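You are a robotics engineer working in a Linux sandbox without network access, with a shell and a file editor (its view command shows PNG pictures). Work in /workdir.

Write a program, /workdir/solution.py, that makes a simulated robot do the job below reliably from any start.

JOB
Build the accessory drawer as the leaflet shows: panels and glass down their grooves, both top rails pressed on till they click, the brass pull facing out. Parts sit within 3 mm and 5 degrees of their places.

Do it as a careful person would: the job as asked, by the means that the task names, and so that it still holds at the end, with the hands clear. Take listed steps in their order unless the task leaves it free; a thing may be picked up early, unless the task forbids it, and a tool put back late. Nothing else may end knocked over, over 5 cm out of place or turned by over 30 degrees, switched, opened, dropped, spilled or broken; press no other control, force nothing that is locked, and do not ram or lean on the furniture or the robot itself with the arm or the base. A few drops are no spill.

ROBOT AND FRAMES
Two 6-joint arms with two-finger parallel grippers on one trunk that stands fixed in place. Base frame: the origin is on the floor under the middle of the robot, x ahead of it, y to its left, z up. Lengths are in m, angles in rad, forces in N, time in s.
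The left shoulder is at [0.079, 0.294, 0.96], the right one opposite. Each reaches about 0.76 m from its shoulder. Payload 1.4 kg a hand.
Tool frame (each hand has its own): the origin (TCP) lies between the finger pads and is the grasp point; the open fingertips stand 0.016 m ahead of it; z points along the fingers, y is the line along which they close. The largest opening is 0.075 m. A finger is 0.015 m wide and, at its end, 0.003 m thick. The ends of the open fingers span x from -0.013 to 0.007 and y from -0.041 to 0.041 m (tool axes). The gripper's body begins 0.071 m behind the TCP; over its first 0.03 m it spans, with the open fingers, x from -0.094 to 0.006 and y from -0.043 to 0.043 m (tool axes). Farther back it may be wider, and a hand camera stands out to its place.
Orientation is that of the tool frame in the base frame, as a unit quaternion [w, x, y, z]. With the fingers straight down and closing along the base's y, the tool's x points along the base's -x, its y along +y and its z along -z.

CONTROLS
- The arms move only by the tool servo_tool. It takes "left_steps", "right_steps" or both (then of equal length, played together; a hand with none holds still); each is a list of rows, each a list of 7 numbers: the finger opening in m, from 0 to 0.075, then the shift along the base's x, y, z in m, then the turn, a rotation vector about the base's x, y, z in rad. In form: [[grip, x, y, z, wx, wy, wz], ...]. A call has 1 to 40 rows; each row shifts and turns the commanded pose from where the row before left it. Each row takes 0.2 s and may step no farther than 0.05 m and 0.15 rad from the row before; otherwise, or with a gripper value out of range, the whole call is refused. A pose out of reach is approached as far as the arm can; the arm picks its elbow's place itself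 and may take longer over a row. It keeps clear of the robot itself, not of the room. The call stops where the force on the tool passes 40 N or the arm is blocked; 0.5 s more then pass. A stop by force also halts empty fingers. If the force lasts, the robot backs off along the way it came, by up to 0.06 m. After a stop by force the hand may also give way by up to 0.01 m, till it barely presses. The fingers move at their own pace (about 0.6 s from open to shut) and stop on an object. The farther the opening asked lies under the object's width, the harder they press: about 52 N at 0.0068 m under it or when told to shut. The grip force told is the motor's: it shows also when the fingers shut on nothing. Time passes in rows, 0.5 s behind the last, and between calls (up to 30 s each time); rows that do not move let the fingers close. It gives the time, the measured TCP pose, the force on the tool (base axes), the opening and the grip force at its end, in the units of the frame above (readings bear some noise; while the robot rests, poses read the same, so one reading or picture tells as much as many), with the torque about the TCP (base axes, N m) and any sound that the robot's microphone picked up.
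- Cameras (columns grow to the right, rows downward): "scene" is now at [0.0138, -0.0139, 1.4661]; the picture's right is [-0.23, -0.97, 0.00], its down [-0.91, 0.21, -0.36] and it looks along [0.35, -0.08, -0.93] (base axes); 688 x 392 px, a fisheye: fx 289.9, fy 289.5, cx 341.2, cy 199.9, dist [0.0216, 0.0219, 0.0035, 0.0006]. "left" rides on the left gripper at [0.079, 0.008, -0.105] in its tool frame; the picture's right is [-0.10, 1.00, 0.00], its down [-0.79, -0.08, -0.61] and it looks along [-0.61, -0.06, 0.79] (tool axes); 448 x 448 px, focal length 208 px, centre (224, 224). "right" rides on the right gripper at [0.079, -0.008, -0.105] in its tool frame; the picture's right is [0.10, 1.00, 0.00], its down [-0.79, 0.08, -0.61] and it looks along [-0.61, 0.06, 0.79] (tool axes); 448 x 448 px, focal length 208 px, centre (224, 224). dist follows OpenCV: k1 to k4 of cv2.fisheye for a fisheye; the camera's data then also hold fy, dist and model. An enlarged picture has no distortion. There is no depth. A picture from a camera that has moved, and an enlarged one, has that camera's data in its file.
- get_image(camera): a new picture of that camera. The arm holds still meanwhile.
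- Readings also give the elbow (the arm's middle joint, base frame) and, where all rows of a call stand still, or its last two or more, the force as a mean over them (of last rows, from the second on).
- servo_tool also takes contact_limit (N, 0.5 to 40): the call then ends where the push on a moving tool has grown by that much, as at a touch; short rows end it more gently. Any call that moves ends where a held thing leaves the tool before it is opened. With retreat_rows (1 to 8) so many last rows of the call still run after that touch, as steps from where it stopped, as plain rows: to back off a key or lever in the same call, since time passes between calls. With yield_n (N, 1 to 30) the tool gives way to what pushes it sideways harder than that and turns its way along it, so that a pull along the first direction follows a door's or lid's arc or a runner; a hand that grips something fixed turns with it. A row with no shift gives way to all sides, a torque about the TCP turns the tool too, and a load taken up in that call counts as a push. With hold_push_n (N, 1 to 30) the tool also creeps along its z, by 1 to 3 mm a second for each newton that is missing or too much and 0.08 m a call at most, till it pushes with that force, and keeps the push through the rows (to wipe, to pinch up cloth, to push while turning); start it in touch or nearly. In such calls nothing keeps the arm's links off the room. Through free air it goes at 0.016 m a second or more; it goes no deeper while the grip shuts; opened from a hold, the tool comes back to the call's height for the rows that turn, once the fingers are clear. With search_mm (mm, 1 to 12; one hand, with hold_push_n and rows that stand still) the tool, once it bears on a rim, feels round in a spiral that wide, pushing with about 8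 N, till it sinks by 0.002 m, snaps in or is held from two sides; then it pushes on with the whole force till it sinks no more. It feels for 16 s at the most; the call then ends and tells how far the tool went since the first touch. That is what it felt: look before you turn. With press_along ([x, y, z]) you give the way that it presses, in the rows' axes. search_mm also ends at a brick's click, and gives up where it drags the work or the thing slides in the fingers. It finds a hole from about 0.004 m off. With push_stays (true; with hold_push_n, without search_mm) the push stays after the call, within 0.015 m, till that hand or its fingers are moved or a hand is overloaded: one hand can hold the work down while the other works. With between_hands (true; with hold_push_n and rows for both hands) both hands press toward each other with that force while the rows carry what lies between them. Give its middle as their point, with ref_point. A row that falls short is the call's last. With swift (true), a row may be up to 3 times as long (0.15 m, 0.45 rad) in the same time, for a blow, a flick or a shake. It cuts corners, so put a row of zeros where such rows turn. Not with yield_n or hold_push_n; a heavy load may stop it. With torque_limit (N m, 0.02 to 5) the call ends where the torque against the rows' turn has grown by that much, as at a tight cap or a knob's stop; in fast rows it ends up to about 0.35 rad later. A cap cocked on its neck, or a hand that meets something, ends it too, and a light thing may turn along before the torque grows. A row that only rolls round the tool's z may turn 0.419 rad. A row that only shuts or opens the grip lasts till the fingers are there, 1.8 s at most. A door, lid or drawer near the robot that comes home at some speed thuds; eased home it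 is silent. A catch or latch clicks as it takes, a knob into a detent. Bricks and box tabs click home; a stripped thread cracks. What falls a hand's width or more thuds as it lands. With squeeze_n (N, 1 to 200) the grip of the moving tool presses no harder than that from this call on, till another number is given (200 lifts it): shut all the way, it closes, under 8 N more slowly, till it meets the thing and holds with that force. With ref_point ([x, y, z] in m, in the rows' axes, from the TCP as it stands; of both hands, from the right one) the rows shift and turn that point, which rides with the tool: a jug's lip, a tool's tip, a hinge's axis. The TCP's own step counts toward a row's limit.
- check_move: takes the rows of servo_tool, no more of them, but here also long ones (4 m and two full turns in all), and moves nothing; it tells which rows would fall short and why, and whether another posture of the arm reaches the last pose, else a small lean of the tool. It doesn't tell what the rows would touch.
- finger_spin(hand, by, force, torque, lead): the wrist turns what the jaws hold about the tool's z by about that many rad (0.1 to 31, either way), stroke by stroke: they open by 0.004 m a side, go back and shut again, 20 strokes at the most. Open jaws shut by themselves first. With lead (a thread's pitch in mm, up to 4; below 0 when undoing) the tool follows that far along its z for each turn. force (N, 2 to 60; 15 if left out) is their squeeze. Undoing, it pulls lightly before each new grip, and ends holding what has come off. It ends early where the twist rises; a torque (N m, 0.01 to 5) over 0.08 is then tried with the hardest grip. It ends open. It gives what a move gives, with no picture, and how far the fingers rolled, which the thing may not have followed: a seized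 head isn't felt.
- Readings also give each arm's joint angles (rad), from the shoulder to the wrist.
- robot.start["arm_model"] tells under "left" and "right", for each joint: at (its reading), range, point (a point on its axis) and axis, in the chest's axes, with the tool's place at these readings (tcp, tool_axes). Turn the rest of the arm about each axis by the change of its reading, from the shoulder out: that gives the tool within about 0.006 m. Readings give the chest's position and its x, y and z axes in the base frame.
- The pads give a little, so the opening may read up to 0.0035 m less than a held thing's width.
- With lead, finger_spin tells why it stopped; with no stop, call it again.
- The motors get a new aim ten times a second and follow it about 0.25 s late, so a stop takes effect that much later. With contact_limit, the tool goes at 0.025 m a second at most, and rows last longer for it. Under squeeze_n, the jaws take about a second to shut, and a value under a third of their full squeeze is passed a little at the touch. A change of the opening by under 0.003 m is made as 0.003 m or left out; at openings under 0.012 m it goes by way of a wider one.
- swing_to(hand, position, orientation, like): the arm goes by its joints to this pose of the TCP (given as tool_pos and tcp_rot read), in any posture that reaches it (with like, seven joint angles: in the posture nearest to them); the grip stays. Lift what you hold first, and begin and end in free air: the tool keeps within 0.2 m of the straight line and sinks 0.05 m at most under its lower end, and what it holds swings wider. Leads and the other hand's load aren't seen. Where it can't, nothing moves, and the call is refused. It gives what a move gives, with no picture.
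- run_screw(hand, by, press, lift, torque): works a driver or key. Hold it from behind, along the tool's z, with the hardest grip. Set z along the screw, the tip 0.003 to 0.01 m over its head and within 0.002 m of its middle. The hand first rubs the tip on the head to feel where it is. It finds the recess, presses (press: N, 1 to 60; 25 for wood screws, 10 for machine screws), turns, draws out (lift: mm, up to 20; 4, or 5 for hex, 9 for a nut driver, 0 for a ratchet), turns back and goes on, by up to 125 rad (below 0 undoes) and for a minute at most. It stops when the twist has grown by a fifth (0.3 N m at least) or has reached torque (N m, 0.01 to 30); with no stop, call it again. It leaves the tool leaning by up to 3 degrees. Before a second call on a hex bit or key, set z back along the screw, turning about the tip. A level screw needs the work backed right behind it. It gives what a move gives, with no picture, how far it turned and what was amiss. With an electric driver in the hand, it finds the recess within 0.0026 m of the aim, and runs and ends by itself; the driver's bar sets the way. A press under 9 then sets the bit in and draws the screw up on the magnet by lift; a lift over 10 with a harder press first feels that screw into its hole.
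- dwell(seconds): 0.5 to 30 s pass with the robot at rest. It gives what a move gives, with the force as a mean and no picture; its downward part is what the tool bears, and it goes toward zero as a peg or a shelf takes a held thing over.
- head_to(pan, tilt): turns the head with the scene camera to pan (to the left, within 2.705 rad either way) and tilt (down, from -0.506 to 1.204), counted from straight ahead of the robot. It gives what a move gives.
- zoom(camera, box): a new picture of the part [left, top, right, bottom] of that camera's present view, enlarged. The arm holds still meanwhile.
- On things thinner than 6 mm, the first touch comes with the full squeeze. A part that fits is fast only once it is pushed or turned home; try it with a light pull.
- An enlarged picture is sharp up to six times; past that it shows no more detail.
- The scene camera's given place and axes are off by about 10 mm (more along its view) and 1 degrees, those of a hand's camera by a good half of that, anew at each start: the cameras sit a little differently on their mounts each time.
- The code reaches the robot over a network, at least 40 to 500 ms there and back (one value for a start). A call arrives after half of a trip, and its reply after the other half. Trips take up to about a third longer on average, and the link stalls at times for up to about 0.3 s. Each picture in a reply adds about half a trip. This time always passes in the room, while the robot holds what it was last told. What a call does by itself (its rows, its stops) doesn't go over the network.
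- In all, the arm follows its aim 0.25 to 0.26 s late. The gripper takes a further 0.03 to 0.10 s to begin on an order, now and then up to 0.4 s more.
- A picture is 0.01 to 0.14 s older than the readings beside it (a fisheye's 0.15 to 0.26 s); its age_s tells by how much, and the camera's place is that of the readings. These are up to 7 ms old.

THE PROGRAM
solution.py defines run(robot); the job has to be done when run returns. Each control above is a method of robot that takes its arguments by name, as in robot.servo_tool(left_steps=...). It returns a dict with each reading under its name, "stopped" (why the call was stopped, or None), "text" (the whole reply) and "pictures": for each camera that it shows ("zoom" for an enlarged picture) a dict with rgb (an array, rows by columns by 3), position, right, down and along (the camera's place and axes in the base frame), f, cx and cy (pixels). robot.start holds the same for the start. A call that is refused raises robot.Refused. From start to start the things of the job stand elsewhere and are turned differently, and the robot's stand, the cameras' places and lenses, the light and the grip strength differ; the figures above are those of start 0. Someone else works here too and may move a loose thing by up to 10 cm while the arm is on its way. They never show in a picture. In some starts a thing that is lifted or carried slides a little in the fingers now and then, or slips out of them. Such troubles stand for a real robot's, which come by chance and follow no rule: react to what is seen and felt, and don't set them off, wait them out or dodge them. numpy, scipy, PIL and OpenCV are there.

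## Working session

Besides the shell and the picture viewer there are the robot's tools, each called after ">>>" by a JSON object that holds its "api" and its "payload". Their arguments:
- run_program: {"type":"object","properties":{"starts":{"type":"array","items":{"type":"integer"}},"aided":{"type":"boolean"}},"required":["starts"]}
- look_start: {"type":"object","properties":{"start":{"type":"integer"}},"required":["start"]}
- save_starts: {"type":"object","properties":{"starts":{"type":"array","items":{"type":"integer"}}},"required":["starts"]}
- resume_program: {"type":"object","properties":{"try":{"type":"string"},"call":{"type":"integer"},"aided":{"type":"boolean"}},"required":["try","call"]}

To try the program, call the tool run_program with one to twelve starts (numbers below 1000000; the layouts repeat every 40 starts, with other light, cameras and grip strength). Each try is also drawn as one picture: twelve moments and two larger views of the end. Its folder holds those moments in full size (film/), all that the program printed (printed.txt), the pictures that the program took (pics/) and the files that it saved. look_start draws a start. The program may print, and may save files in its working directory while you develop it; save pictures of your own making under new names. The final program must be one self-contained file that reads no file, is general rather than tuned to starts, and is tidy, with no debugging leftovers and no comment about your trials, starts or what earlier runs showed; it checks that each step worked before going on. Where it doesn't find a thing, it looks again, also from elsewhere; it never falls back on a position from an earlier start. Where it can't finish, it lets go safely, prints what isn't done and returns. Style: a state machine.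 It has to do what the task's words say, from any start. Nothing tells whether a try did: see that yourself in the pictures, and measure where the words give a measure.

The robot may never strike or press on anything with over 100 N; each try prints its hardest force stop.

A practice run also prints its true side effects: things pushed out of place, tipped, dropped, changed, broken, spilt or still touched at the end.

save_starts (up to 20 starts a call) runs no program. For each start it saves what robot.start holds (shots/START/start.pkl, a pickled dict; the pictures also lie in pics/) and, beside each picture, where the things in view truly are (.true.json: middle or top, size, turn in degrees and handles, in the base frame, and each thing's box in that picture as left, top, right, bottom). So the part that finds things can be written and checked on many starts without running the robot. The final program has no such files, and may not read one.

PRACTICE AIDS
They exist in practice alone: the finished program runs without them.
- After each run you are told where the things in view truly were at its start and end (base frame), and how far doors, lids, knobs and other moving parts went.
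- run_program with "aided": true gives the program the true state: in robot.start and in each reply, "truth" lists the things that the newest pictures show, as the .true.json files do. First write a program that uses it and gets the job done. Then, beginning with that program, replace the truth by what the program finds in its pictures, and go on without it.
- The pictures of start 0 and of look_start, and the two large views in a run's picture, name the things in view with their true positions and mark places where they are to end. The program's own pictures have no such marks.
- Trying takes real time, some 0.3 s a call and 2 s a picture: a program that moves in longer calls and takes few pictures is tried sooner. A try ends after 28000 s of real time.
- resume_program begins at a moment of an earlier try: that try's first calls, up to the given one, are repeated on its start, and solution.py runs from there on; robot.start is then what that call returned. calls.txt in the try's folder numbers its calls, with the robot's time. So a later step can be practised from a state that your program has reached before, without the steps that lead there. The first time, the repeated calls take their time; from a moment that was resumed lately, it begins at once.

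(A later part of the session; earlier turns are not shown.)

View /tmp/a.png

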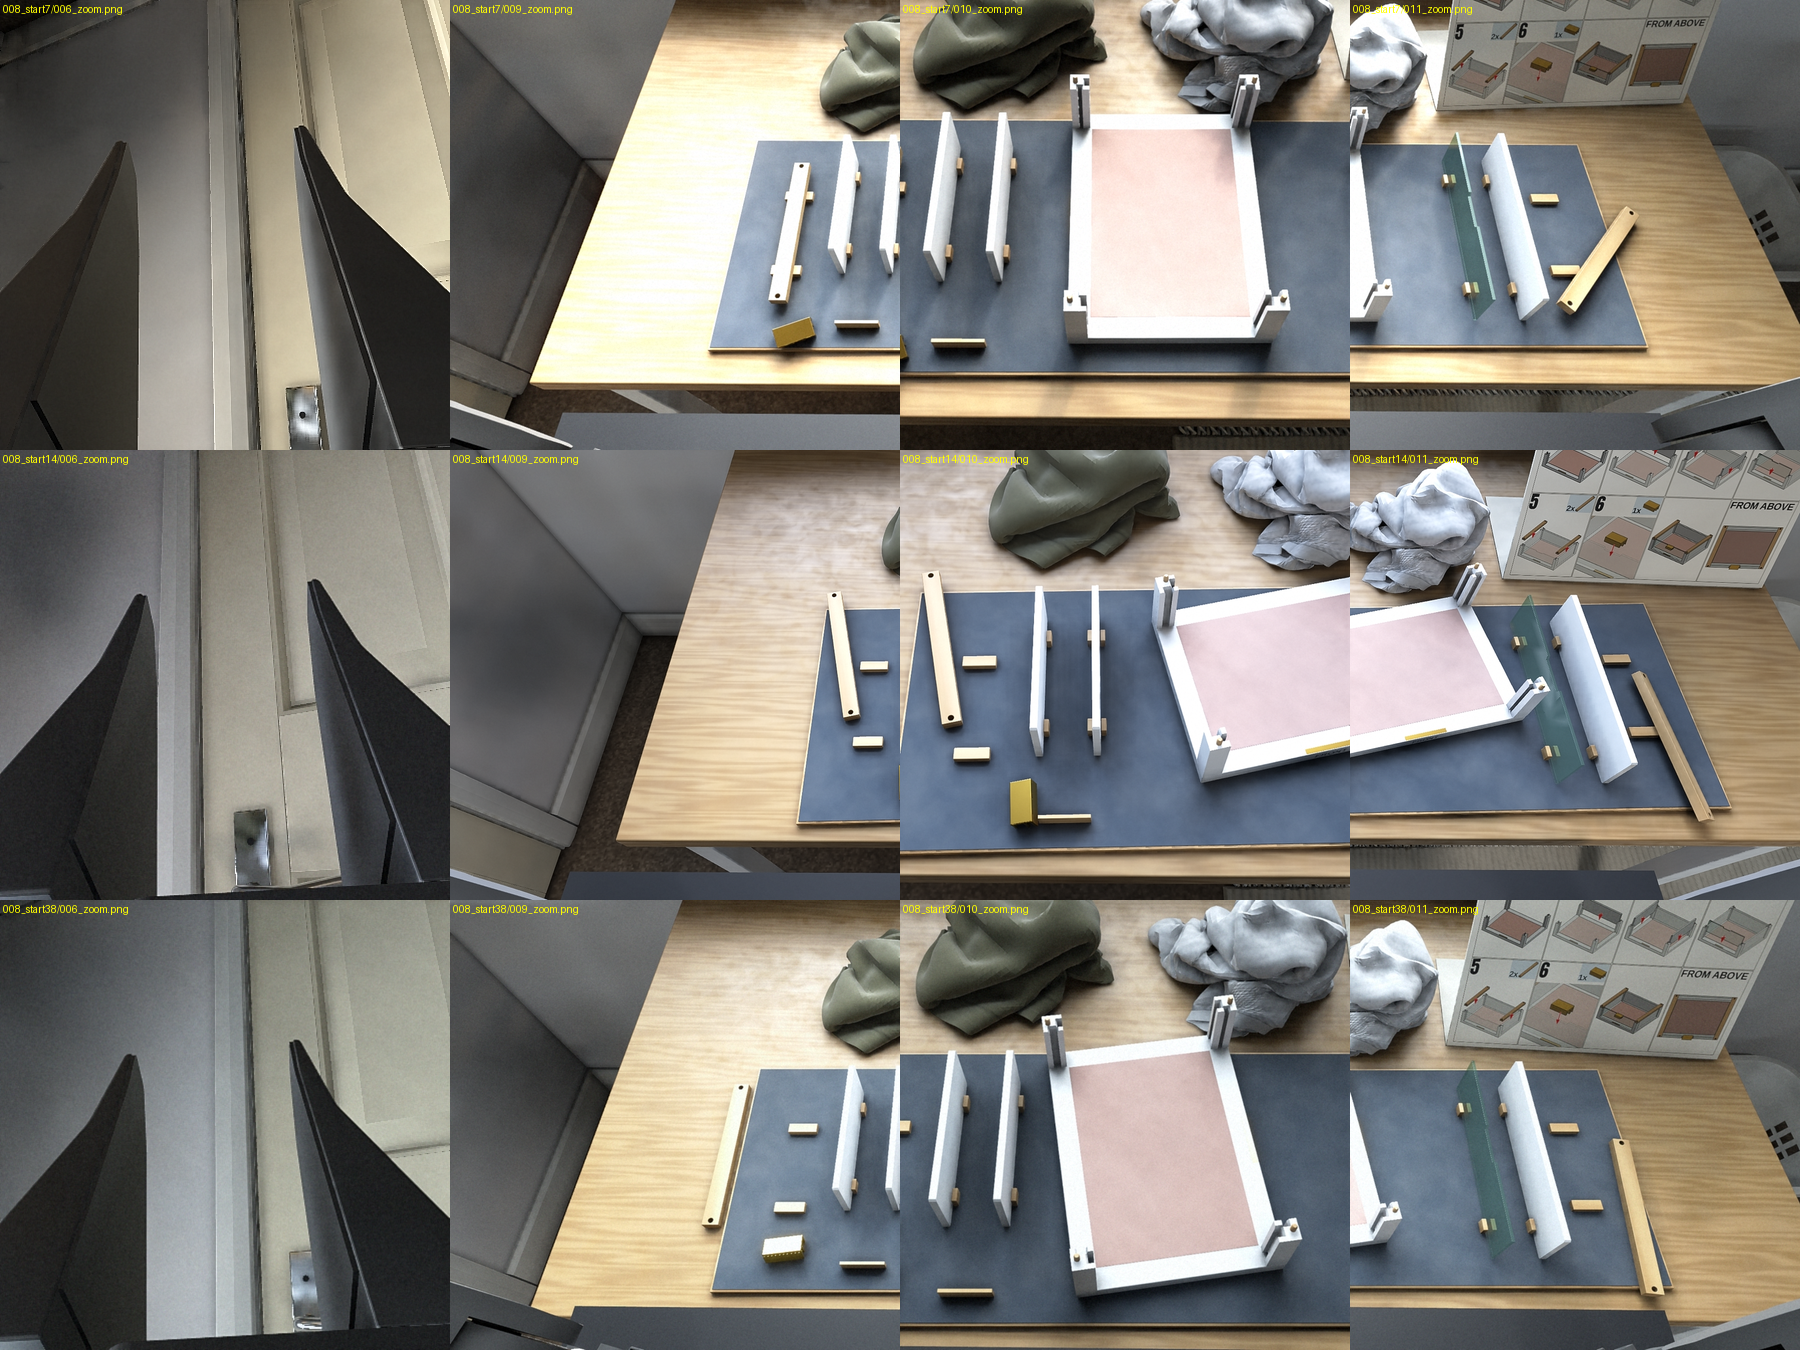

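```bash
cd /workdir && wc -l src/* dev/* && cat src/a_geom.py
```

```text
  298 src/a_geom.py
  254 src/b_vision.py
  151 src/c_arm.py
   25 dev/e1.py
   31 dev/e2.py
   35 dev/e3.py
   14 dev/e4.py
   15 dev/g1.py
   29 dev/g2.py
   55 dev/g3.py
  119 dev/geo.py
   42 dev/kin.py
   12 dev/mont.py
   52 dev/reach.py
 1132 total
"""Builds the accessory drawer: back, sides, glass, top rails, brass pull.

Every part has an edge model that is fitted to the pictures of the head and hand
cameras. A part is carried to just above its place, steered in by sight from two
sides, lowered, and checked again after the hand has left it.
"""
import cv2
import numpy as np
from scipy.spatial.transform import Rotation

MM = 0.001
DEG = np.pi / 180
HANDS = ('left', 'right')
BOARD_TOP = 0.748


# ---------------------------------------------------------------- poses

def rot(vector):
    return cv2.Rodrigues(np.asarray(vector, float).reshape(3))[0]


def rot_x(angle):
    return rot([angle, 0, 0])


def rot_y(angle):
    return rot([0, angle, 0])


def rot_z(angle):
    return rot([0, 0, angle])


def rotvec(matrix):
    return Rotation.from_matrix(matrix).as_rotvec()


def pose(turn=np.eye(3), place=(0, 0, 0)):
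    out = np.eye(4)
    out[:3, :3] = turn
    out[:3, 3] = place
    return out


def shift(x=0.0, y=0.0, z=0.0):
    return pose(place=(x, y, z))


def flat_pose(x, y, yaw, z=BOARD_TOP):
    return pose(rot_z(yaw), (x, y, z))


def inv(frame):
    return np.linalg.inv(frame)


def from_twist(twist):
    return pose(rot(twist[:3]), twist[3:])


def to_twist(frame):
    return np.r_[rotvec(frame[:3, :3]), frame[:3, 3]]


def between(start, end, share):
    return start @ from_twist(share * to_twist(inv(start) @ end))


def apply(frame, points):
    return points @ np.swapaxes(frame[..., :3, :3], -1, -2) + frame[..., None, :3, 3]


def yaw_of(frame):
    return np.arctan2(frame[..., 1, 0], frame[..., 0, 0])


def wrap(angle):
    return (angle + np.pi) % (2 * np.pi) - np.pi


def norm(vectors):
    return np.linalg.norm(vectors, axis=-1)


def spread(degrees, millimetres):
    """Covariance of a pose from its standard deviations about and along its axes."""
    deviations = np.r_[np.ones(3) * degrees * DEG, np.ones(3) * millimetres * MM]
    return np.diag(deviations ** 2 + 1e-14)


def tool_turn(yaw, lean):
    """Fingers down, leaning by `lean` toward the heading `yaw`."""
    return rot_z(yaw) @ rot_y(np.pi - lean)


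# ---------------------------------------------------------------- shapes (in mm)

def rectangle(x0, x1, y0, y1, z):
    return [(x0, y0, z), (x1, y0, z), (x1, y1, z), (x0, y1, z)]


def block(x0, x1, y0, y1, z0, z1):
    return np.array(rectangle(x0, x1, y0, y1, z0) + rectangle(x0, x1, y0, y1, z1), float)


def chain(points):
    return list(zip(points[:-1], points[1:]))


def loop(points):
    return chain(list(points) + [points[0]])


def prism_lines(near, far):
    return loop(near) + loop(far) + list(zip(near, far))


def block_lines(corners):
    return prism_lines(corners[:4], corners[4:])


def points_along(lines, step):
    """Points on the lines, the lines' directions there, and a rank to thin them by."""
    lines = np.array(lines, float).reshape(-1, 2, 3)
    way = lines[:, 1] - lines[:, 0]
    counts = np.ceil(norm(way) / step).astype(int)
    line = np.repeat(np.arange(len(lines)), counts)
    index = np.arange(len(line))
    share = (index - (np.cumsum(counts) - counts)[line] + 0.5) / counts[line]
    return ((lines[line, 0] + way[line] * share[:, None]) * MM,
            way[line] / norm(way[line])[:, None], index * 0.618034 % 1)


class Shape:
    """Convex blocks that hide and obstruct, and the edges that show in pictures."""
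    FACES = np.array([(0, 1, 2), (4, 5, 6), (0, 1, 5), (1, 2, 6), (2, 3, 7), (3, 0, 4)])

    def __init__(self, blocks, lines=(), tint=None, clear=False, coarse=8):
        self.corners = np.array(blocks, float) * MM
        a, b, c = np.moveaxis(self.corners[:, self.FACES], 2, 0)
        normal = np.cross(b - a, c - a)
        outward = np.sign((normal * (a - self.corners.mean(1, keepdims=True))).sum(2))
        normal *= (outward / norm(normal))[..., None]
        self.planes = np.concatenate([normal, -(normal * a).sum(2, keepdims=True)], 2)
        self.points, self.tangents, self.rank = points_along(lines, 1)
        every = self.corners.reshape(-1, 3)
        ribs = points_along([line for b in blocks for line in block_lines(b)], coarse)[0]
        self.hull = np.unique(np.vstack([ribs, every]).round(4), axis=0)
        self.half = every.max(0)
        self.box = block(*np.c_[every.min(0), every.max(0)].ravel())
        self.tint = tint
        self.clear = clear


GREEN = np.array([-60.0, 60.0, 0.0])
AMBER = np.array([15.0, 0.0, -15.0])
FLOOR_TOP, POST_TOP, PIN_TOP, PANEL_HALF = 16, 88, 97, 35.6


def post_parts(groove):
    """Blocks and lines of a corner post, measured inward from the drawer's corner."""
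    side, lead, mouth = 4.4, 1.5, POST_TOP - 5
    blocks = [block(9, 13, 4, 8, POST_TOP, PIN_TOP)]
    for extra, top in ((0, mouth), (lead, POST_TOP)):
        a, b = side + extra, groove + extra
        blocks += [block(0, 16.4 - extra, 0, 16.4 - extra, 1, top), block(0, 22, 0, 11 - b, 1, top),
                   block(0, 11 - a, 0, 22, 1, top), block(11 + a, 22, 11 + b, 22, 1, top)]
    a, b, core = side + lead, groove + lead, 16.4 - lead
    outline = [(0, 0), (22, 0), (22, 11 - b), (core, 11 - b), (core, core), (11 - a, core), (11 - a, 22), (0, 22)]
    lines = loop([(x, y, POST_TOP) for x, y in outline]) + loop(rectangle(11 + a, 22, 11 + b, 22, POST_TOP))
    lines += [((x, y, FLOOR_TOP), (x, y, POST_TOP)) for x in (0, 22) for y in (0, 22)]
    for s in (-1, 1):
        lines += [((22, 11 + s * groove, FLOOR_TOP), (22, 11 + s * groove, mouth)),
                  ((11 + s * side, 22, FLOOR_TOP), (11 + s * side, 22, mouth))]
    return np.array(blocks), np.array(lines, float)


def drawer_shape():
    blocks = [block(-149.8, 149.8, -109.8, 109.8, 0, FLOOR_TOP - 0.2)]
    lines = loop(blocks[0][4:]) + loop(rectangle(-149.8, 149.8, -109.8, 109.8, 0.7))
    lines += loop(rectangle(-126, 126, -86, 86, FLOOR_TOP + 0.4))
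    for sy, groove in ((1, 4.4), (-1, 2.3)):
        for sx in (1, -1):
            for whole, piece in zip((blocks, lines), post_parts(groove)):
                whole += list(piece * [-sx, -sy, 1] + [150 * sx, 110 * sy, 0])
    return Shape(blocks, lines)


def board_shape():
    fittings = [block(-278, -222, -138, -134, 0, 16)]
    for x, half, places in ((215, 2, (-90, 90)), (280, 4, (-90, 90)), (-215, 4, (-30, 90)), (-280, 4, (-30, 90))):
        fittings += [block(x + s * (half + 0.8), x + s * (half + 6.6), y - 7.8, y + 7.8, 0, 13.6)
                     for y in places for s in (-1, 1)]
    fittings += [block(x - 19.8, x + 19.8, y - 6.8, y + 6.8, 0, 8) for x in (-355, 355) for y in (-60, 60)]
    lines = loop(rectangle(-437.5, 437.5, -167.5, 167.5, 0.2)) + [line for b in fittings for line in block_lines(b)]
    return Shape([block(-440, 440, -170, 170, -8, 0)] + fittings, lines, coarse=50)


def panel_shape(half):
    body = block(-half, half, -4, 4, -PANEL_HALF, PANEL_HALF)
    lines = [line for y in (-4, 4) for s in (-1, 1) for line in (
        ((2 - half, y, s * PANEL_HALF), (half - 2, y, s * PANEL_HALF)),
        ((s * half, y, 2 - PANEL_HALF), (s * half, y, PANEL_HALF - 2)))]
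    return Shape([body], lines)


def glass_shape():
    top, notch = PANEL_HALF, PANEL_HALF - 6
    outline = [(-133, -top), (133, -top), (133, top), (27.5, top),
               (24.5, notch), (-24.5, notch), (-27.5, top), (-133, top)]
    blocks = [block(-133, 133, -2, 2, -top, notch)] + [block(27.5 * s, 133 * s, -2, 2, 0, top) for s in (-1, 1)]
    return Shape(blocks, prism_lines(*([(x, y, z) for x, z in outline] for y in (-2, 2))), GREEN, clear=True)


def rail_shape():
    body = block(-109.9, 109.9, -10.9, 10.9, -5.9, 5.9)
    lines = block_lines(body)
    for x in (-104, 104):
        for z in (-6, 6):
            lines += loop([(x + 3.3 * np.cos(a), 3.3 * np.sin(a), z) for a in np.arange(24) * np.pi / 12]) * 2
    return Shape([body], lines, AMBER)


def pull_shape():
    outline = [(-12.5, -4.7), (-12.5, 9), (12.5, 9), (12.5, -9), (10.9, -9), (9.2, -6.6), (9.2, 5.4),
               (4.6, 5.4), (4.6, -6.6), (2.9, -9), (1.2, -9), (1.2, 5.4), (-9.5, 5.4), (-9.5, -4.7)]
    near, far = ([(x, y, z) for y, z in outline] for x in (-24, 24))
    blocks = [block(-24, 24, y0, y1, z, 9) for y0, y1, z in (
        (-12.5, 12.5, 5.4), (-12.5, -9.5, -4.7), (1.2, 4.6, -6.6), (9.2, 12.5, -6.6), (1.2, 2.9, -9), (10.9, 12.5, -9))]
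    return Shape(blocks, loop(near) + loop(far) + list(zip(near[:4], far[:4])), AMBER)


def finger_shape(side):
    levels = [(16, -6, 3), (-16, -25, 7), (-41, -55, 13.5), (-57, -100, 18), (-72, -100, 18)]
    cuts = [rectangle(back, 6, 0, side * thick, z) for z, back, thick in levels]
    lines = chain([(6, side * thick, z) for z, _, thick in levels[:4]])
    return Shape([np.array(a + b, float) for a, b in chain(cuts)], lines, coarse=12)


def palm_shape():
    return Shape([block(-98, 6, -45, 45, -94, -71), block(-72, -16, -28, 28, -195, -94),
                  block(-16, 82, -14, 14, -128, -117)], coarse=20)


class Body:
    """A frame whose pose is estimated, perhaps riding on another and with a shape."""

    def __init__(self, shape=None, parent=None, frame=np.eye(4)):
        self.shape = shape
        self.parent = parent
        self.expect(frame, spread(0, 0))

    def expect(self, frame, cov):
        """Set what is believed of the pose before the next pictures are fitted."""
        self.local = self.prior = frame
        self.cov = self.prior_cov = cov

    def loosen(self, cov):
        self.expect(self.local, self.cov + cov)

    def attach(self, parent):
        frame = self.world if parent is None else inv(parent.world) @ self.world
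        self.parent = parent
        self.expect(frame, self.cov)

    def rides_on(self, other):
        return self is other or (self.parent is not None and self.parent.rides_on(other))

    @property
    def world(self):
        return self.local if self.parent is None else self.parent.world @ self.local

    @property
    def box(self):
        return apply(self.world, self.shape.box)

    @property
    def planes(self):
        return self.shape.planes @ inv(self.world)


def clearance(points, bodies, enough=0.05):
    """Least distance of each set of points (..., n, 3) from the bodies."""
    flat = points.reshape(-1, 3).astype(np.float32)
    least = np.full(len(flat), enough, np.float32)
    for body in bodies:
        box = body.box
        near = np.flatnonzero(((flat > box.min(0) - enough) & (flat < box.max(0) + enough)).all(1))
        if len(near):
            spots = flat[near].T
            found = least[near]
            for planes in body.planes.astype(np.float32):
                found = np.minimum(found, (planes[:, :3] @ spots + planes[:, 3:]).max(0))
            least[near] = found
    return least.reshape(points.shape[:-1]).min(-1)
```

```bash
cd /workdir && cat src/b_vision.py src/c_arm.py dev/e4.py
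```

```text
# ---------------------------------------------------------------- fitting edge models

def to_pixels(lens, points):
    """Pixel centres of points given in a camera's frame."""
    x, y, z = np.moveaxis(points, -1, 0)
    if lens.get('model') == 'fisheye':
        radius = np.hypot(x, y) + 1e-12
        angle = np.arctan2(radius, z)
        scale = angle * np.polyval([*lens['dist'][::-1], 1], angle ** 2) / radius
    else:
        scale = 1 / np.maximum(z, 1e-3)
    return np.stack([lens['cx'] - 0.5 + lens['f'] * x * scale,
                     lens['cy'] - 0.5 + lens.get('fy', lens['f']) * y * scale], -1)


def told_pose(picture):
    u, _, v = np.linalg.svd(np.c_[picture['right'], picture['down'], picture['along']])
    return pose(u @ v, picture['position'])


def sample(image, pixels):
    pixels = pixels.astype(np.float32)
    return cv2.remap(image, pixels[..., 0], pixels[..., 1], cv2.INTER_LINEAR, borderMode=cv2.BORDER_REPLICATE)


def ray_hits(eye, points, planes, reach=1.0, shrink=0.3 * MM):
    """Whether the rays from the eye through the points enter a block before `reach`."""
    hit = np.zeros(len(points), bool)
    rays = (points - eye).T.astype(np.float32)
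    for faces in planes:
        rate = faces[:, :3].astype(np.float32) @ rays + np.float32(1e-12)
        at = -(faces[:, :3] @ eye + faces[:, 3] + shrink).astype(np.float32)[:, None] / rate
        enter = np.where(rate < 0, at, 0).max(0)
        hit |= enter < np.minimum(np.where(rate > 0, at, reach).min(0), reach)
    return hit


class View:
    """One picture and the camera that took it."""

    def __init__(self, picture, camera):
        self.lens = picture
        self.camera = camera
        self.image = cv2.GaussianBlur(np.asarray(picture['rgb'], np.float32), (0, 0), 0.8)
        self.size = np.array(self.image.shape[1::-1])
        self.slopes = [cv2.Scharr(self.image, -1, dx, 1 - dx) / 32 for dx in (1, 0)]
        lit = self.image[::3, ::3].max(2) < 250
        self.grain = 0.5 + 2 * np.median(np.r_[norm(self.slopes[0][::3, ::3])[lit], 0.5])

    def project(self, points):
        local = apply(inv(self.camera.world), points)
        return to_pixels(self.lens, local), local[..., 2]

    def frames(self, pixels, depth):
        return (depth > 0.03) & (pixels > 3).all(-1) & (pixels < self.size - 4).all(-1)

    def blocks_in_sight(self, bodies):
        found = [np.zeros((0, 6, 4))]
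        for body in bodies:
            pixels, depth = self.project(apply(body.world, body.shape.corners))
            outside = (pixels < 0).all(1).any(1) | (pixels > self.size).all(1).any(1) | (depth < 0).all(1)
            found.append(body.planes[~outside])
        return np.concatenate(found)

    def shows(self, points, bodies):
        """Which of the points are in the picture and not hidden by the bodies."""
        seen = self.frames(*self.project(points))
        seen[seen] = ~ray_hits(self.camera.world[:3, 3], points[seen], self.blocks_in_sight(bodies))
        return seen

    def edge_points(self, body, scenery, step, most):
        """Visible points on a body's edges: place, pixel, normal in the picture."""
        frame = body.world
        points = apply(frame, body.shape.points)
        pixels, depth = self.project(points)
        along = self.project(points + body.shape.tangents @ frame[:3, :3].T * MM)[0] - pixels
        density = np.minimum(norm(along) / step, 1) * self.frames(pixels, depth)
        keep = body.shape.rank < density * min(1, 2 * most / (density.sum() + 1))
        keep[keep] = self.shows(points[keep], [b for b in scenery if b is not body and not b.shape.clear] + [body])
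        along = along[keep] / norm(along[keep])[:, None]
        return points[keep], pixels[keep], along[:, ::-1] * [-1, 1]

    def edges_near(self, body, pixels, normals, reach, count):
        """Offsets along each normal at which the picture has an edge, and how well each suits."""
        steps = np.arange(-np.ceil(reach.max()) - 3, np.ceil(reach.max()) + 4)
        tangents = normals[:, ::-1] * [1, -1]
        line = pixels[:, None] + normals[:, None] * steps[:, None]
        gx, gy = (sum(sample(slope, line + k * tangents[:, None]) for k in (-2, 0, 2)) / 3 for slope in self.slopes)
        nx, ny = normals.T.astype(np.float32)[..., None, None]
        across, lengthwise = norm(gx * nx + gy * ny), norm(gx * ny - gy * nx)[:, 3:-3]
        before, peak, after = across[:, 2:-4], across[:, 3:-3], across[:, 4:-2]
        weight = peak ** 2 / (peak ** 2 + self.grain ** 2 + 6 * lengthwise ** 2)
        weight *= (peak >= before) & (peak > after) & (weight > 0.3) & (abs(steps[3:-3]) <= reach[:, None])
        if body.shape.tint is not None:
            colour = sample(self.image, line)
            tint = colour @ body.shape.tint / (colour.sum(2) + 30)
            inward = self.covers(body, pixels + 3 * normals) * 1.0 - self.covers(body, pixels - 3 * normals)
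            weight = weight * (0.65 + 0.55 * np.tanh((tint[:, 6:] - tint[:, :-6]) * inward[:, None]))
        offset = steps[3:-3] + 0.5 * (before - after) / np.minimum(before - 2 * peak + after, -1e-3)
        best = np.argsort(-weight, 1)[:, :count]
        return np.take_along_axis(offset, best, 1), np.take_along_axis(weight, best, 1)

    def covers(self, body, pixels):
        lens, frame = self.lens, self.camera.world
        rays = np.c_[(pixels + 0.5 - [lens['cx'], lens['cy']]) / lens['f'], np.ones(len(pixels))]
        return ray_hits(frame[:3, 3], apply(frame, rays), body.planes, 5.0, 0.0)


class Fit:
    """Moves uncertain poses until the edges of the bodies lie on those in the views."""
    TRUST = 0.15

    def __init__(self, views, bodies, unknowns, scenery):
        self.views, self.bodies, self.unknowns, self.scenery = views, bodies, unknowns, scenery
        self.roots = [np.linalg.cholesky(u.prior_cov) for u in unknowns]
        self.random = np.random.default_rng(0)
        self.labels = np.zeros((0, 2), int)
        self.matched = np.zeros(0)

    def search(self, width=1.0):
        for scale in (width, width / 4):
            self.improve(scale)
        return self.refine()

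    def refine(self):
        for _ in range(2):
            self.improve(0.0)
        return self

    def support(self, body=None, views=None):
        """Share of the edge points that found an edge, and their number."""
        chosen = np.isin(self.labels[:, 0], [self.views.index(v) for v in views or self.views])
        if body is not None:
            chosen &= self.labels[:, 1] == self.bodies.index(body)
        return self.matched[chosen].sum() / (chosen.sum() + 3), int(chosen.sum())

    def measure(self, view, body, width):
        points, pixels, normals = view.edge_points(body, self.scenery, *((7, 150) if width else (4, 400)))
        if not len(points):
            return None
        frame = view.camera.world
        local = apply(inv(frame), points)
        zoom = view.lens['f'] / local[:, 2]
        rate = np.c_[normals, -(normals * local[:, :2]).sum(1) / local[:, 2]] * zoom[:, None] @ frame[:3, :3].T
        columns = []
        for unknown, root in zip(self.unknowns, self.roots):
            sign = body.rides_on(unknown) * 1.0 - view.camera.rides_on(unknown)
            pull = rate @ unknown.world[:3, :3]
            columns.append(sign * np.c_[np.cross(apply(inv(unknown.world), points), pull), pull] @ root)
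        slope = np.hstack(columns)
        slack = np.hypot(0.7, 0.15 * MM * zoom)
        reach = np.minimum(3 * width * norm(slope) + 4 * slack, 150)
        return (slope, slack, *view.edges_near(body, pixels, normals, reach, 6 if width else 2))

    def improve(self, width):
        found = {(v, b): self.measure(view, body, width)
                 for v, view in enumerate(self.views) for b, body in enumerate(self.bodies)}
        found = {label: rows for label, rows in found.items() if rows is not None}
        if not found:
            self.labels, self.matched = np.zeros((0, 2), int), np.zeros(0)
            return
        self.labels = np.repeat(list(found), [len(rows[0]) for rows in found.values()], 0)
        slope, slack, offset, weight = (np.concatenate(column).astype(np.float32) for column in zip(*found.values()))
        offset, weight = offset.T[:, None].copy(), weight.T[:, None].copy()
        moved = np.concatenate([np.linalg.solve(root, to_twist(inv(u.prior) @ u.local))
                                for u, root in zip(self.unknowns, self.roots)])
        size = len(moved)

        def closeness(guesses, blur, rows=slice(None)):
            scale = np.hypot(slack[rows], np.float32(blur * width) * norm(slope[rows]))
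            miss = (offset[..., rows] - guesses.astype(np.float32) @ slope[rows].T) / scale
            return 1 / (1 + miss * miss), miss, scale

        def best_of(guesses, blur, count, stride=1):
            rows = slice(None, None, stride)
            score = (weight[..., rows] * closeness(guesses, blur, rows)[0]).max(0).sum(1) * stride
            return guesses[np.argsort(((guesses + moved) ** 2).sum(1) - 4 * self.TRUST * score)[:count]]

        guesses = np.zeros((1, size))
        if width:
            tries = self.random.normal(size=(3000, size)) * width * self.random.uniform(0.4, 1.4, (3000, 1))
            guesses = np.vstack([guesses, best_of(tries, 0.15, 60, len(slope) // 200 + 1)])
        exact = slope.astype(float)
        products = (exact[:, :, None] * exact[:, None]).reshape(len(slope), -1)
        for blur, count in ((0.2, 61), (0.15, 61), (0.1, 40), (0.07, 24), (0.05, 16), (0.03, 12), (0.02, 8), (0.01, 1)):
            close, miss, scale = closeness(guesses, blur)
            pull = self.TRUST * weight * close * close
            stiffness = ((pull.sum(0) / scale ** 2) @ products).reshape(-1, size, size) + np.eye(size)
            force = ((pull * miss).sum(0) / scale) @ exact - guesses - moved
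            guesses = best_of(guesses + np.linalg.solve(stiffness, force[..., None])[..., 0], blur, count)
        self.matched = ((abs(closeness(guesses, 0)[1]) < 1.6) & (weight > 0.2)).any(0)[0]
        cov = np.linalg.inv(stiffness[0])
        for k, (unknown, root) in enumerate(zip(self.unknowns, self.roots)):
            own = slice(6 * k, 6 * k + 6)
            unknown.local = unknown.prior @ from_twist(root @ (moved + guesses[0])[own])
            unknown.cov = root @ cov[own, own] @ root.T


class Plan:
    """Pictures laid onto a level plane, to search a whole area for an outline."""

    def __init__(self, views, height, area, cell):
        self.xs, self.ys = (np.arange(low, high, cell) for low, high in area)
        self.cell = cell
        grid = np.stack(np.meshgrid(self.xs, self.ys, [height], indexing='ij'), -1)[:, :, 0]
        self.colour = np.zeros(grid.shape, np.float32)
        self.slopes = np.zeros((2, *grid.shape), np.float32)
        inside = np.full(grid.shape[:2], 3.0)
        for view in views:
            pixels, depth = view.project(grid)
            blur = max(0.3, 0.4 * cell * view.lens['f'] / np.median(depth))
            colour = sample(cv2.GaussianBlur(view.image, (0, 0), blur), pixels)
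            border = np.minimum(pixels, view.size - pixels).min(2)
            better = (border > inside) & (depth > 0)
            inside[better], self.colour[better] = border[better], colour[better]
            for axis in (0, 1):
                self.slopes[axis][better] = cv2.Scharr(np.log(colour + 20), -1, axis, 1 - axis)[better] / 32

    def edge_maps(self, tint):
        """For sixteen outward directions, how much each cell looks like such a border."""
        maps = []
        for angle in np.arange(16) * np.pi / 8:
            across = self.slopes[0] * np.cos(angle) + self.slopes[1] * np.sin(angle)
            lengthwise = norm(self.slopes[1] * np.cos(angle) - self.slopes[0] * np.sin(angle))
            edge = norm(across) ** 2 / (norm(across) ** 2 + 0.05 ** 2 + 6 * lengthwise ** 2)
            edge *= 0.6 - 0.4 * np.tanh(across @ tint)
            maps.append(cv2.GaussianBlur(edge.astype(np.float32), (0, 0), 0.7))
        return maps

    def find(self, half, tint, yaws, count, marks=()):
        """Best places (x, y, yaw) of a rectangle; marks are (point, map) pairs that add to its score."""
        points, tangents, _ = points_along(loop(rectangle(-half[0], half[0], -half[1], half[1], 0)), sum(half) / 14)
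        outward = np.arctan2(-tangents[:, 0], tangents[:, 1])
        pad = int(np.hypot(*half) * MM / self.cell) + 12
        maps = [np.pad(m / len(points), pad) for m in self.edge_maps(tint)]
        marks = [(np.r_[point, 0] * MM, np.pad(m, pad)) for point, m in marks]
        rows, columns = self.colour.shape[:2]
        best, best_yaw = np.zeros((2, rows, columns), np.float32)
        for yaw in yaws:
            bins = np.round((outward + yaw) * 8 / np.pi).astype(int) % 16
            score, turn = np.zeros((rows, columns), np.float32), rot_z(yaw)
            for point, layer in [(p, maps[b]) for p, b in zip(points, bins)] + marks:
                i, j = np.round((turn @ point)[:2] / self.cell).astype(int) + pad
                score += layer[i:i + rows, j:j + columns]
            best_yaw[score > best] = yaw
            best = np.maximum(best, score)
        places = []
        for _ in range(count):
            i, j = np.unravel_index(best.argmax(), best.shape)
            places.append((self.xs[i], self.ys[j], best_yaw[i, j]))
            cv2.circle(best, (int(j), int(i)), int(0.02 / self.cell), 0, -1)
        return places


# ---------------------------------------------------------------- arms

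class Arm:
    """Kinematics of one arm, and how its true pose differs from its readings."""
    JOINTS = [0, 1, 3, 4, 5, 6]
    DRIFT = spread(0.7, 2.0)

    def __init__(self, name, start):
        self.name = name
        self.side = 1 if name == 'left' else -1
        self.measure_links(start['arm_model'][name], np.array(start['chest position']))
        self.hand = Body(palm_shape())
        self.fingers = [Body(finger_shape(s), self.hand) for s in (1, -1)]
        self.lens = start['pictures'][name]
        self.camera = Body(Shape([block(-12, 12, -12, 12, -26, -2)], coarse=12), self.hand)
        self.camera.expect(inv(self.told(start)) @ told_pose(self.lens), spread(0.6, 4))
        sizes = zip(self.lengths / MM, (45, 38, 40), (45, 38, 90))
        self.links = [Body(Shape([block(-back, half, -half, half, -30, length + 35)], coarse=40))
                      for length, half, back in sizes]
        self.bodies = [self.hand, self.camera] + self.fingers + self.links
        self.error = np.zeros(24)
        self.error_cov = np.diag(np.r_[(np.array([0.5, 0.6, 0.6, 1.5, 1.5, 2.0]) * DEG) ** 2,
                                       np.diag(spread(0.4, [6, 6, 1])), np.diag(spread(1.5, 3)), np.diag(self.DRIFT)])
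        self.angles = self.solve(self.told(start))
        self.command = self.told(start)
        self.grip = 0.075
        self.update(start)

    def measure_links(self, model, chest):
        points, axes = np.array(model['point']) + chest, np.array(model['axis'])
        tool = pose(np.array(model['tool_axes']).T, model['tcp'] + chest)
        wrist = points[6] + axes[6] * ((points[5] - points[6]) @ axes[6])
        self.base = np.r_[points[0, :2], points[1, 2]]
        self.shoulder = norm(points[1, :2] - points[0, :2])
        self.lengths = norm(np.diff([points[1], points[3], points[4], wrist], axis=0))
        self.wrist = apply(inv(tool), wrist[None])[0]
        angles = self.solve(tool)
        signs = np.sign((axes[self.JOINTS] * self.jacobian(angles)[:3].T).sum(1))
        room = (np.array(model['range']) - np.array(model['at'])[:, None])[self.JOINTS]
        self.limits = np.sort(angles[:, None] + signs[:, None] * room, 1)
        self.limits[2, 0] = 0.3

    def told(self, reading):
        w, x, y, z = reading[self.name + '_tcp_rot']
        return pose(Rotation.from_quat([x, y, z, w]).as_matrix(), reading[self.name + '_tool_pos'])

    def solve(self, tools):
        """Joint angles that give these tool poses."""
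        turn = tools[..., :3, :3]
        x, y, z = np.moveaxis(tools[..., :3, 3] + turn @ self.wrist - self.base, -1, 0)
        heading = np.arctan2(y, x)
        c, s = np.cos(heading), np.sin(heading)
        across = c[..., None] * turn[..., 1, :] - s[..., None] * turn[..., 0, :]
        pitch = np.arctan2(c * turn[..., 0, 2] + s * turn[..., 1, 2], turn[..., 2, 2]) % (2 * np.pi)
        upper, fore, last = self.lengths
        out, up = np.hypot(x, y) - self.shoulder - last * np.sin(pitch), z - last * np.cos(pitch)
        elbow = np.arccos(np.clip((out ** 2 + up ** 2 - upper ** 2 - fore ** 2) / (2 * upper * fore), -1, 1))
        shoulder = np.arctan2(out, up) - np.arctan2(fore * np.sin(elbow), upper + fore * np.cos(elbow))
        return np.stack([heading, shoulder, elbow, pitch - shoulder - elbow,
                         -np.arcsin(np.clip(across[..., 2], -1, 1)), np.arctan2(across[..., 0], across[..., 1])], -1)

    def joint_frames(self, angles):
        """Frames of the six joints and of the tool."""
        steps = [pose(rot_z(angles[0]), self.base), pose(rot_y(angles[1]), (self.shoulder, 0, 0)),
                 pose(rot_y(angles[2]), (0, 0, self.lengths[0])), pose(rot_y(angles[3]), (0, 0, self.lengths[1])),
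                 pose(rot_x(angles[4]), (0, 0, self.lengths[2])), pose(rot_z(angles[5])), shift(*-self.wrist)]
        frames = steps[:1]
        for step in steps[1:]:
            frames.append(frames[-1] @ step)
        return np.array(frames)

    def jacobian(self, angles):
        """Turn and shift of the tool, in base axes, for each joint."""
        frames = self.joint_frames(angles)
        axes = frames[range(6), :3, [2, 1, 1, 1, 0, 2]]
        return np.vstack([axes.T, np.cross(axes, frames[6, :3, 3] - frames[:6, :3, 3]).T])

    def room(self, angles):
        """How far the joints are from their ends."""
        return np.minimum(angles - self.limits[:, 0], self.limits[:, 1] - angles).min(-1)

    def error_map(self, tool):
        """How joint, base, tool and passing errors displace the tool, in its own axes."""
        base = np.eye(6)
        base[3:, :3] = np.cross(np.eye(3), tool[:3, 3] - [0.4, 0, BOARD_TOP]).T
        to_tool = np.kron(np.eye(2), tool[:3, :3].T)
        return np.hstack([to_tool @ self.jacobian(self.solve(tool)), to_tool @ base, np.eye(6), np.eye(6)])

    def correction(self, tool):
        return from_twist(self.error_map(tool) @ self.error)

    def reading_for(self, tool):
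        """The reading at which the hand truly is at this pose."""
        return tool @ inv(self.correction(tool @ inv(self.correction(tool))))

    def update(self, reading):
        self.tool = self.told(reading)
        self.opening = reading[self.name + '_opening']
        self.force = np.array(reading.get(self.name + '_mean force', reading[self.name + '_contact_force']))
        before, self.angles = self.angles, self.solve(self.tool)
        kept = np.r_[np.ones(18), np.full(6, np.exp(-norm(self.angles - before) / 0.5))]
        self.error = self.error * kept
        self.error_cov = self.error_cov * np.outer(kept, kept)
        self.error_cov[18:, 18:] += self.DRIFT * (1.001 - kept[-1] ** 2)
        for finger, s in zip(self.fingers, (1, -1)):
            finger.local = shift(y=s * self.opening / 2)
        for link, frame in zip(self.links, self.joint_frames(self.angles)[1:]):
            link.local = frame
        self.predict()

    def predict(self):
        effect = self.error_map(self.tool)
        self.hand.expect(self.tool @ self.correction(self.tool), effect @ self.error_cov @ effect.T)

    def learn(self):
        """Take the hand's fitted pose into the error model."""
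        hand = self.hand
        gain = self.error_cov @ self.error_map(self.tool).T @ inv(hand.prior_cov)
        self.error = self.error + gain @ (to_twist(inv(self.tool) @ hand.local) - to_twist(inv(self.tool) @ hand.prior))
        self.error_cov = self.error_cov + gain @ (hand.cov - hand.prior_cov) @ gain.T
        self.error_cov = (self.error_cov + self.error_cov.T) / 2
        self.error_cov[18:, 18:] += 0.02 * self.DRIFT
        self.predict()

    def hull(self, opening):
        """Points on the gripper, in the tool's frame."""
        return np.vstack([f.shape.hull + [0, s * opening / 2, 0] for f, s in zip(self.fingers, (1, -1))]
                         + [self.hand.shape.hull, apply(self.camera.local, self.camera.shape.hull)])

    @property
    def rest_angles(self):
        return np.array([1.25 * self.side, -0.35, 1.85, 1.2, 0.0, 0.0])


def rows_through(frames, grip, speed):
    """Servo rows that lead through the poses, starting and ending gently."""
    frames = np.array(frames)
    turns = Rotation.from_matrix(frames[:, :3, :3])
    steps = np.maximum(norm(np.diff(frames[:, :3, 3], axis=0)), (turns[1:] * turns[:-1].inv()).magnitude() / 3)
    marks = np.r_[0, np.cumsum(steps + 1e-9)]
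    count = int(marks[-1] / (0.2 * speed)) + (4 if marks[-1] > 0.1 * speed else 2)
    pace = np.minimum(np.minimum(np.arange(count) + 1, count - np.arange(count)), 3)
    rows, last = [], frames[0]
    for at in np.interp(np.cumsum(pace) / pace.sum() * marks[-1], marks, np.arange(len(marks))):
        k = min(int(at), len(frames) - 2)
        frame = between(frames[k], frames[k + 1], at - k)
        rows.append([float(v) for v in (grip, *(frame - last)[:3, 3], *rotvec(frame[:3, :3] @ last[:3, :3].T))])
        last = frame
    return rows


def run(robot):
    import pickle
    arms={h:Arm(h,robot.start) for h in HANDS}
    out={'start':robot.start}
    def z(cam,box): return robot.zoom(camera=cam,box=box)
    out['f0']={h:z(h,[110,130,340,360]) for h in HANDS}
    rows={h:rows_through([a.joint_frames(a.angles+(a.rest_angles-a.angles)*t)[-1] for t in np.linspace(0,1,20)],0.04,0.22) for h,a in arms.items()}
    n=max(map(len,rows.values()))
    r=robot.servo_tool(**{h+'_steps':v+[[0.04,0,0,0,0,0,0]]*(n-len(v)) for h,v in rows.items()})
    out['park']=r=robot.head_to(pan=0,tilt=1.06)
    out['f1']={h:z(h,[140,150,310,320]) for h in HANDS}
    out['wide']=robot.get_image(camera='scene')
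    out['zooms']=[z('scene',[x,110,x+170,280]) for x in (130,260,390)]
    pickle.dump(out,open('survey.pkl','wb'))
```

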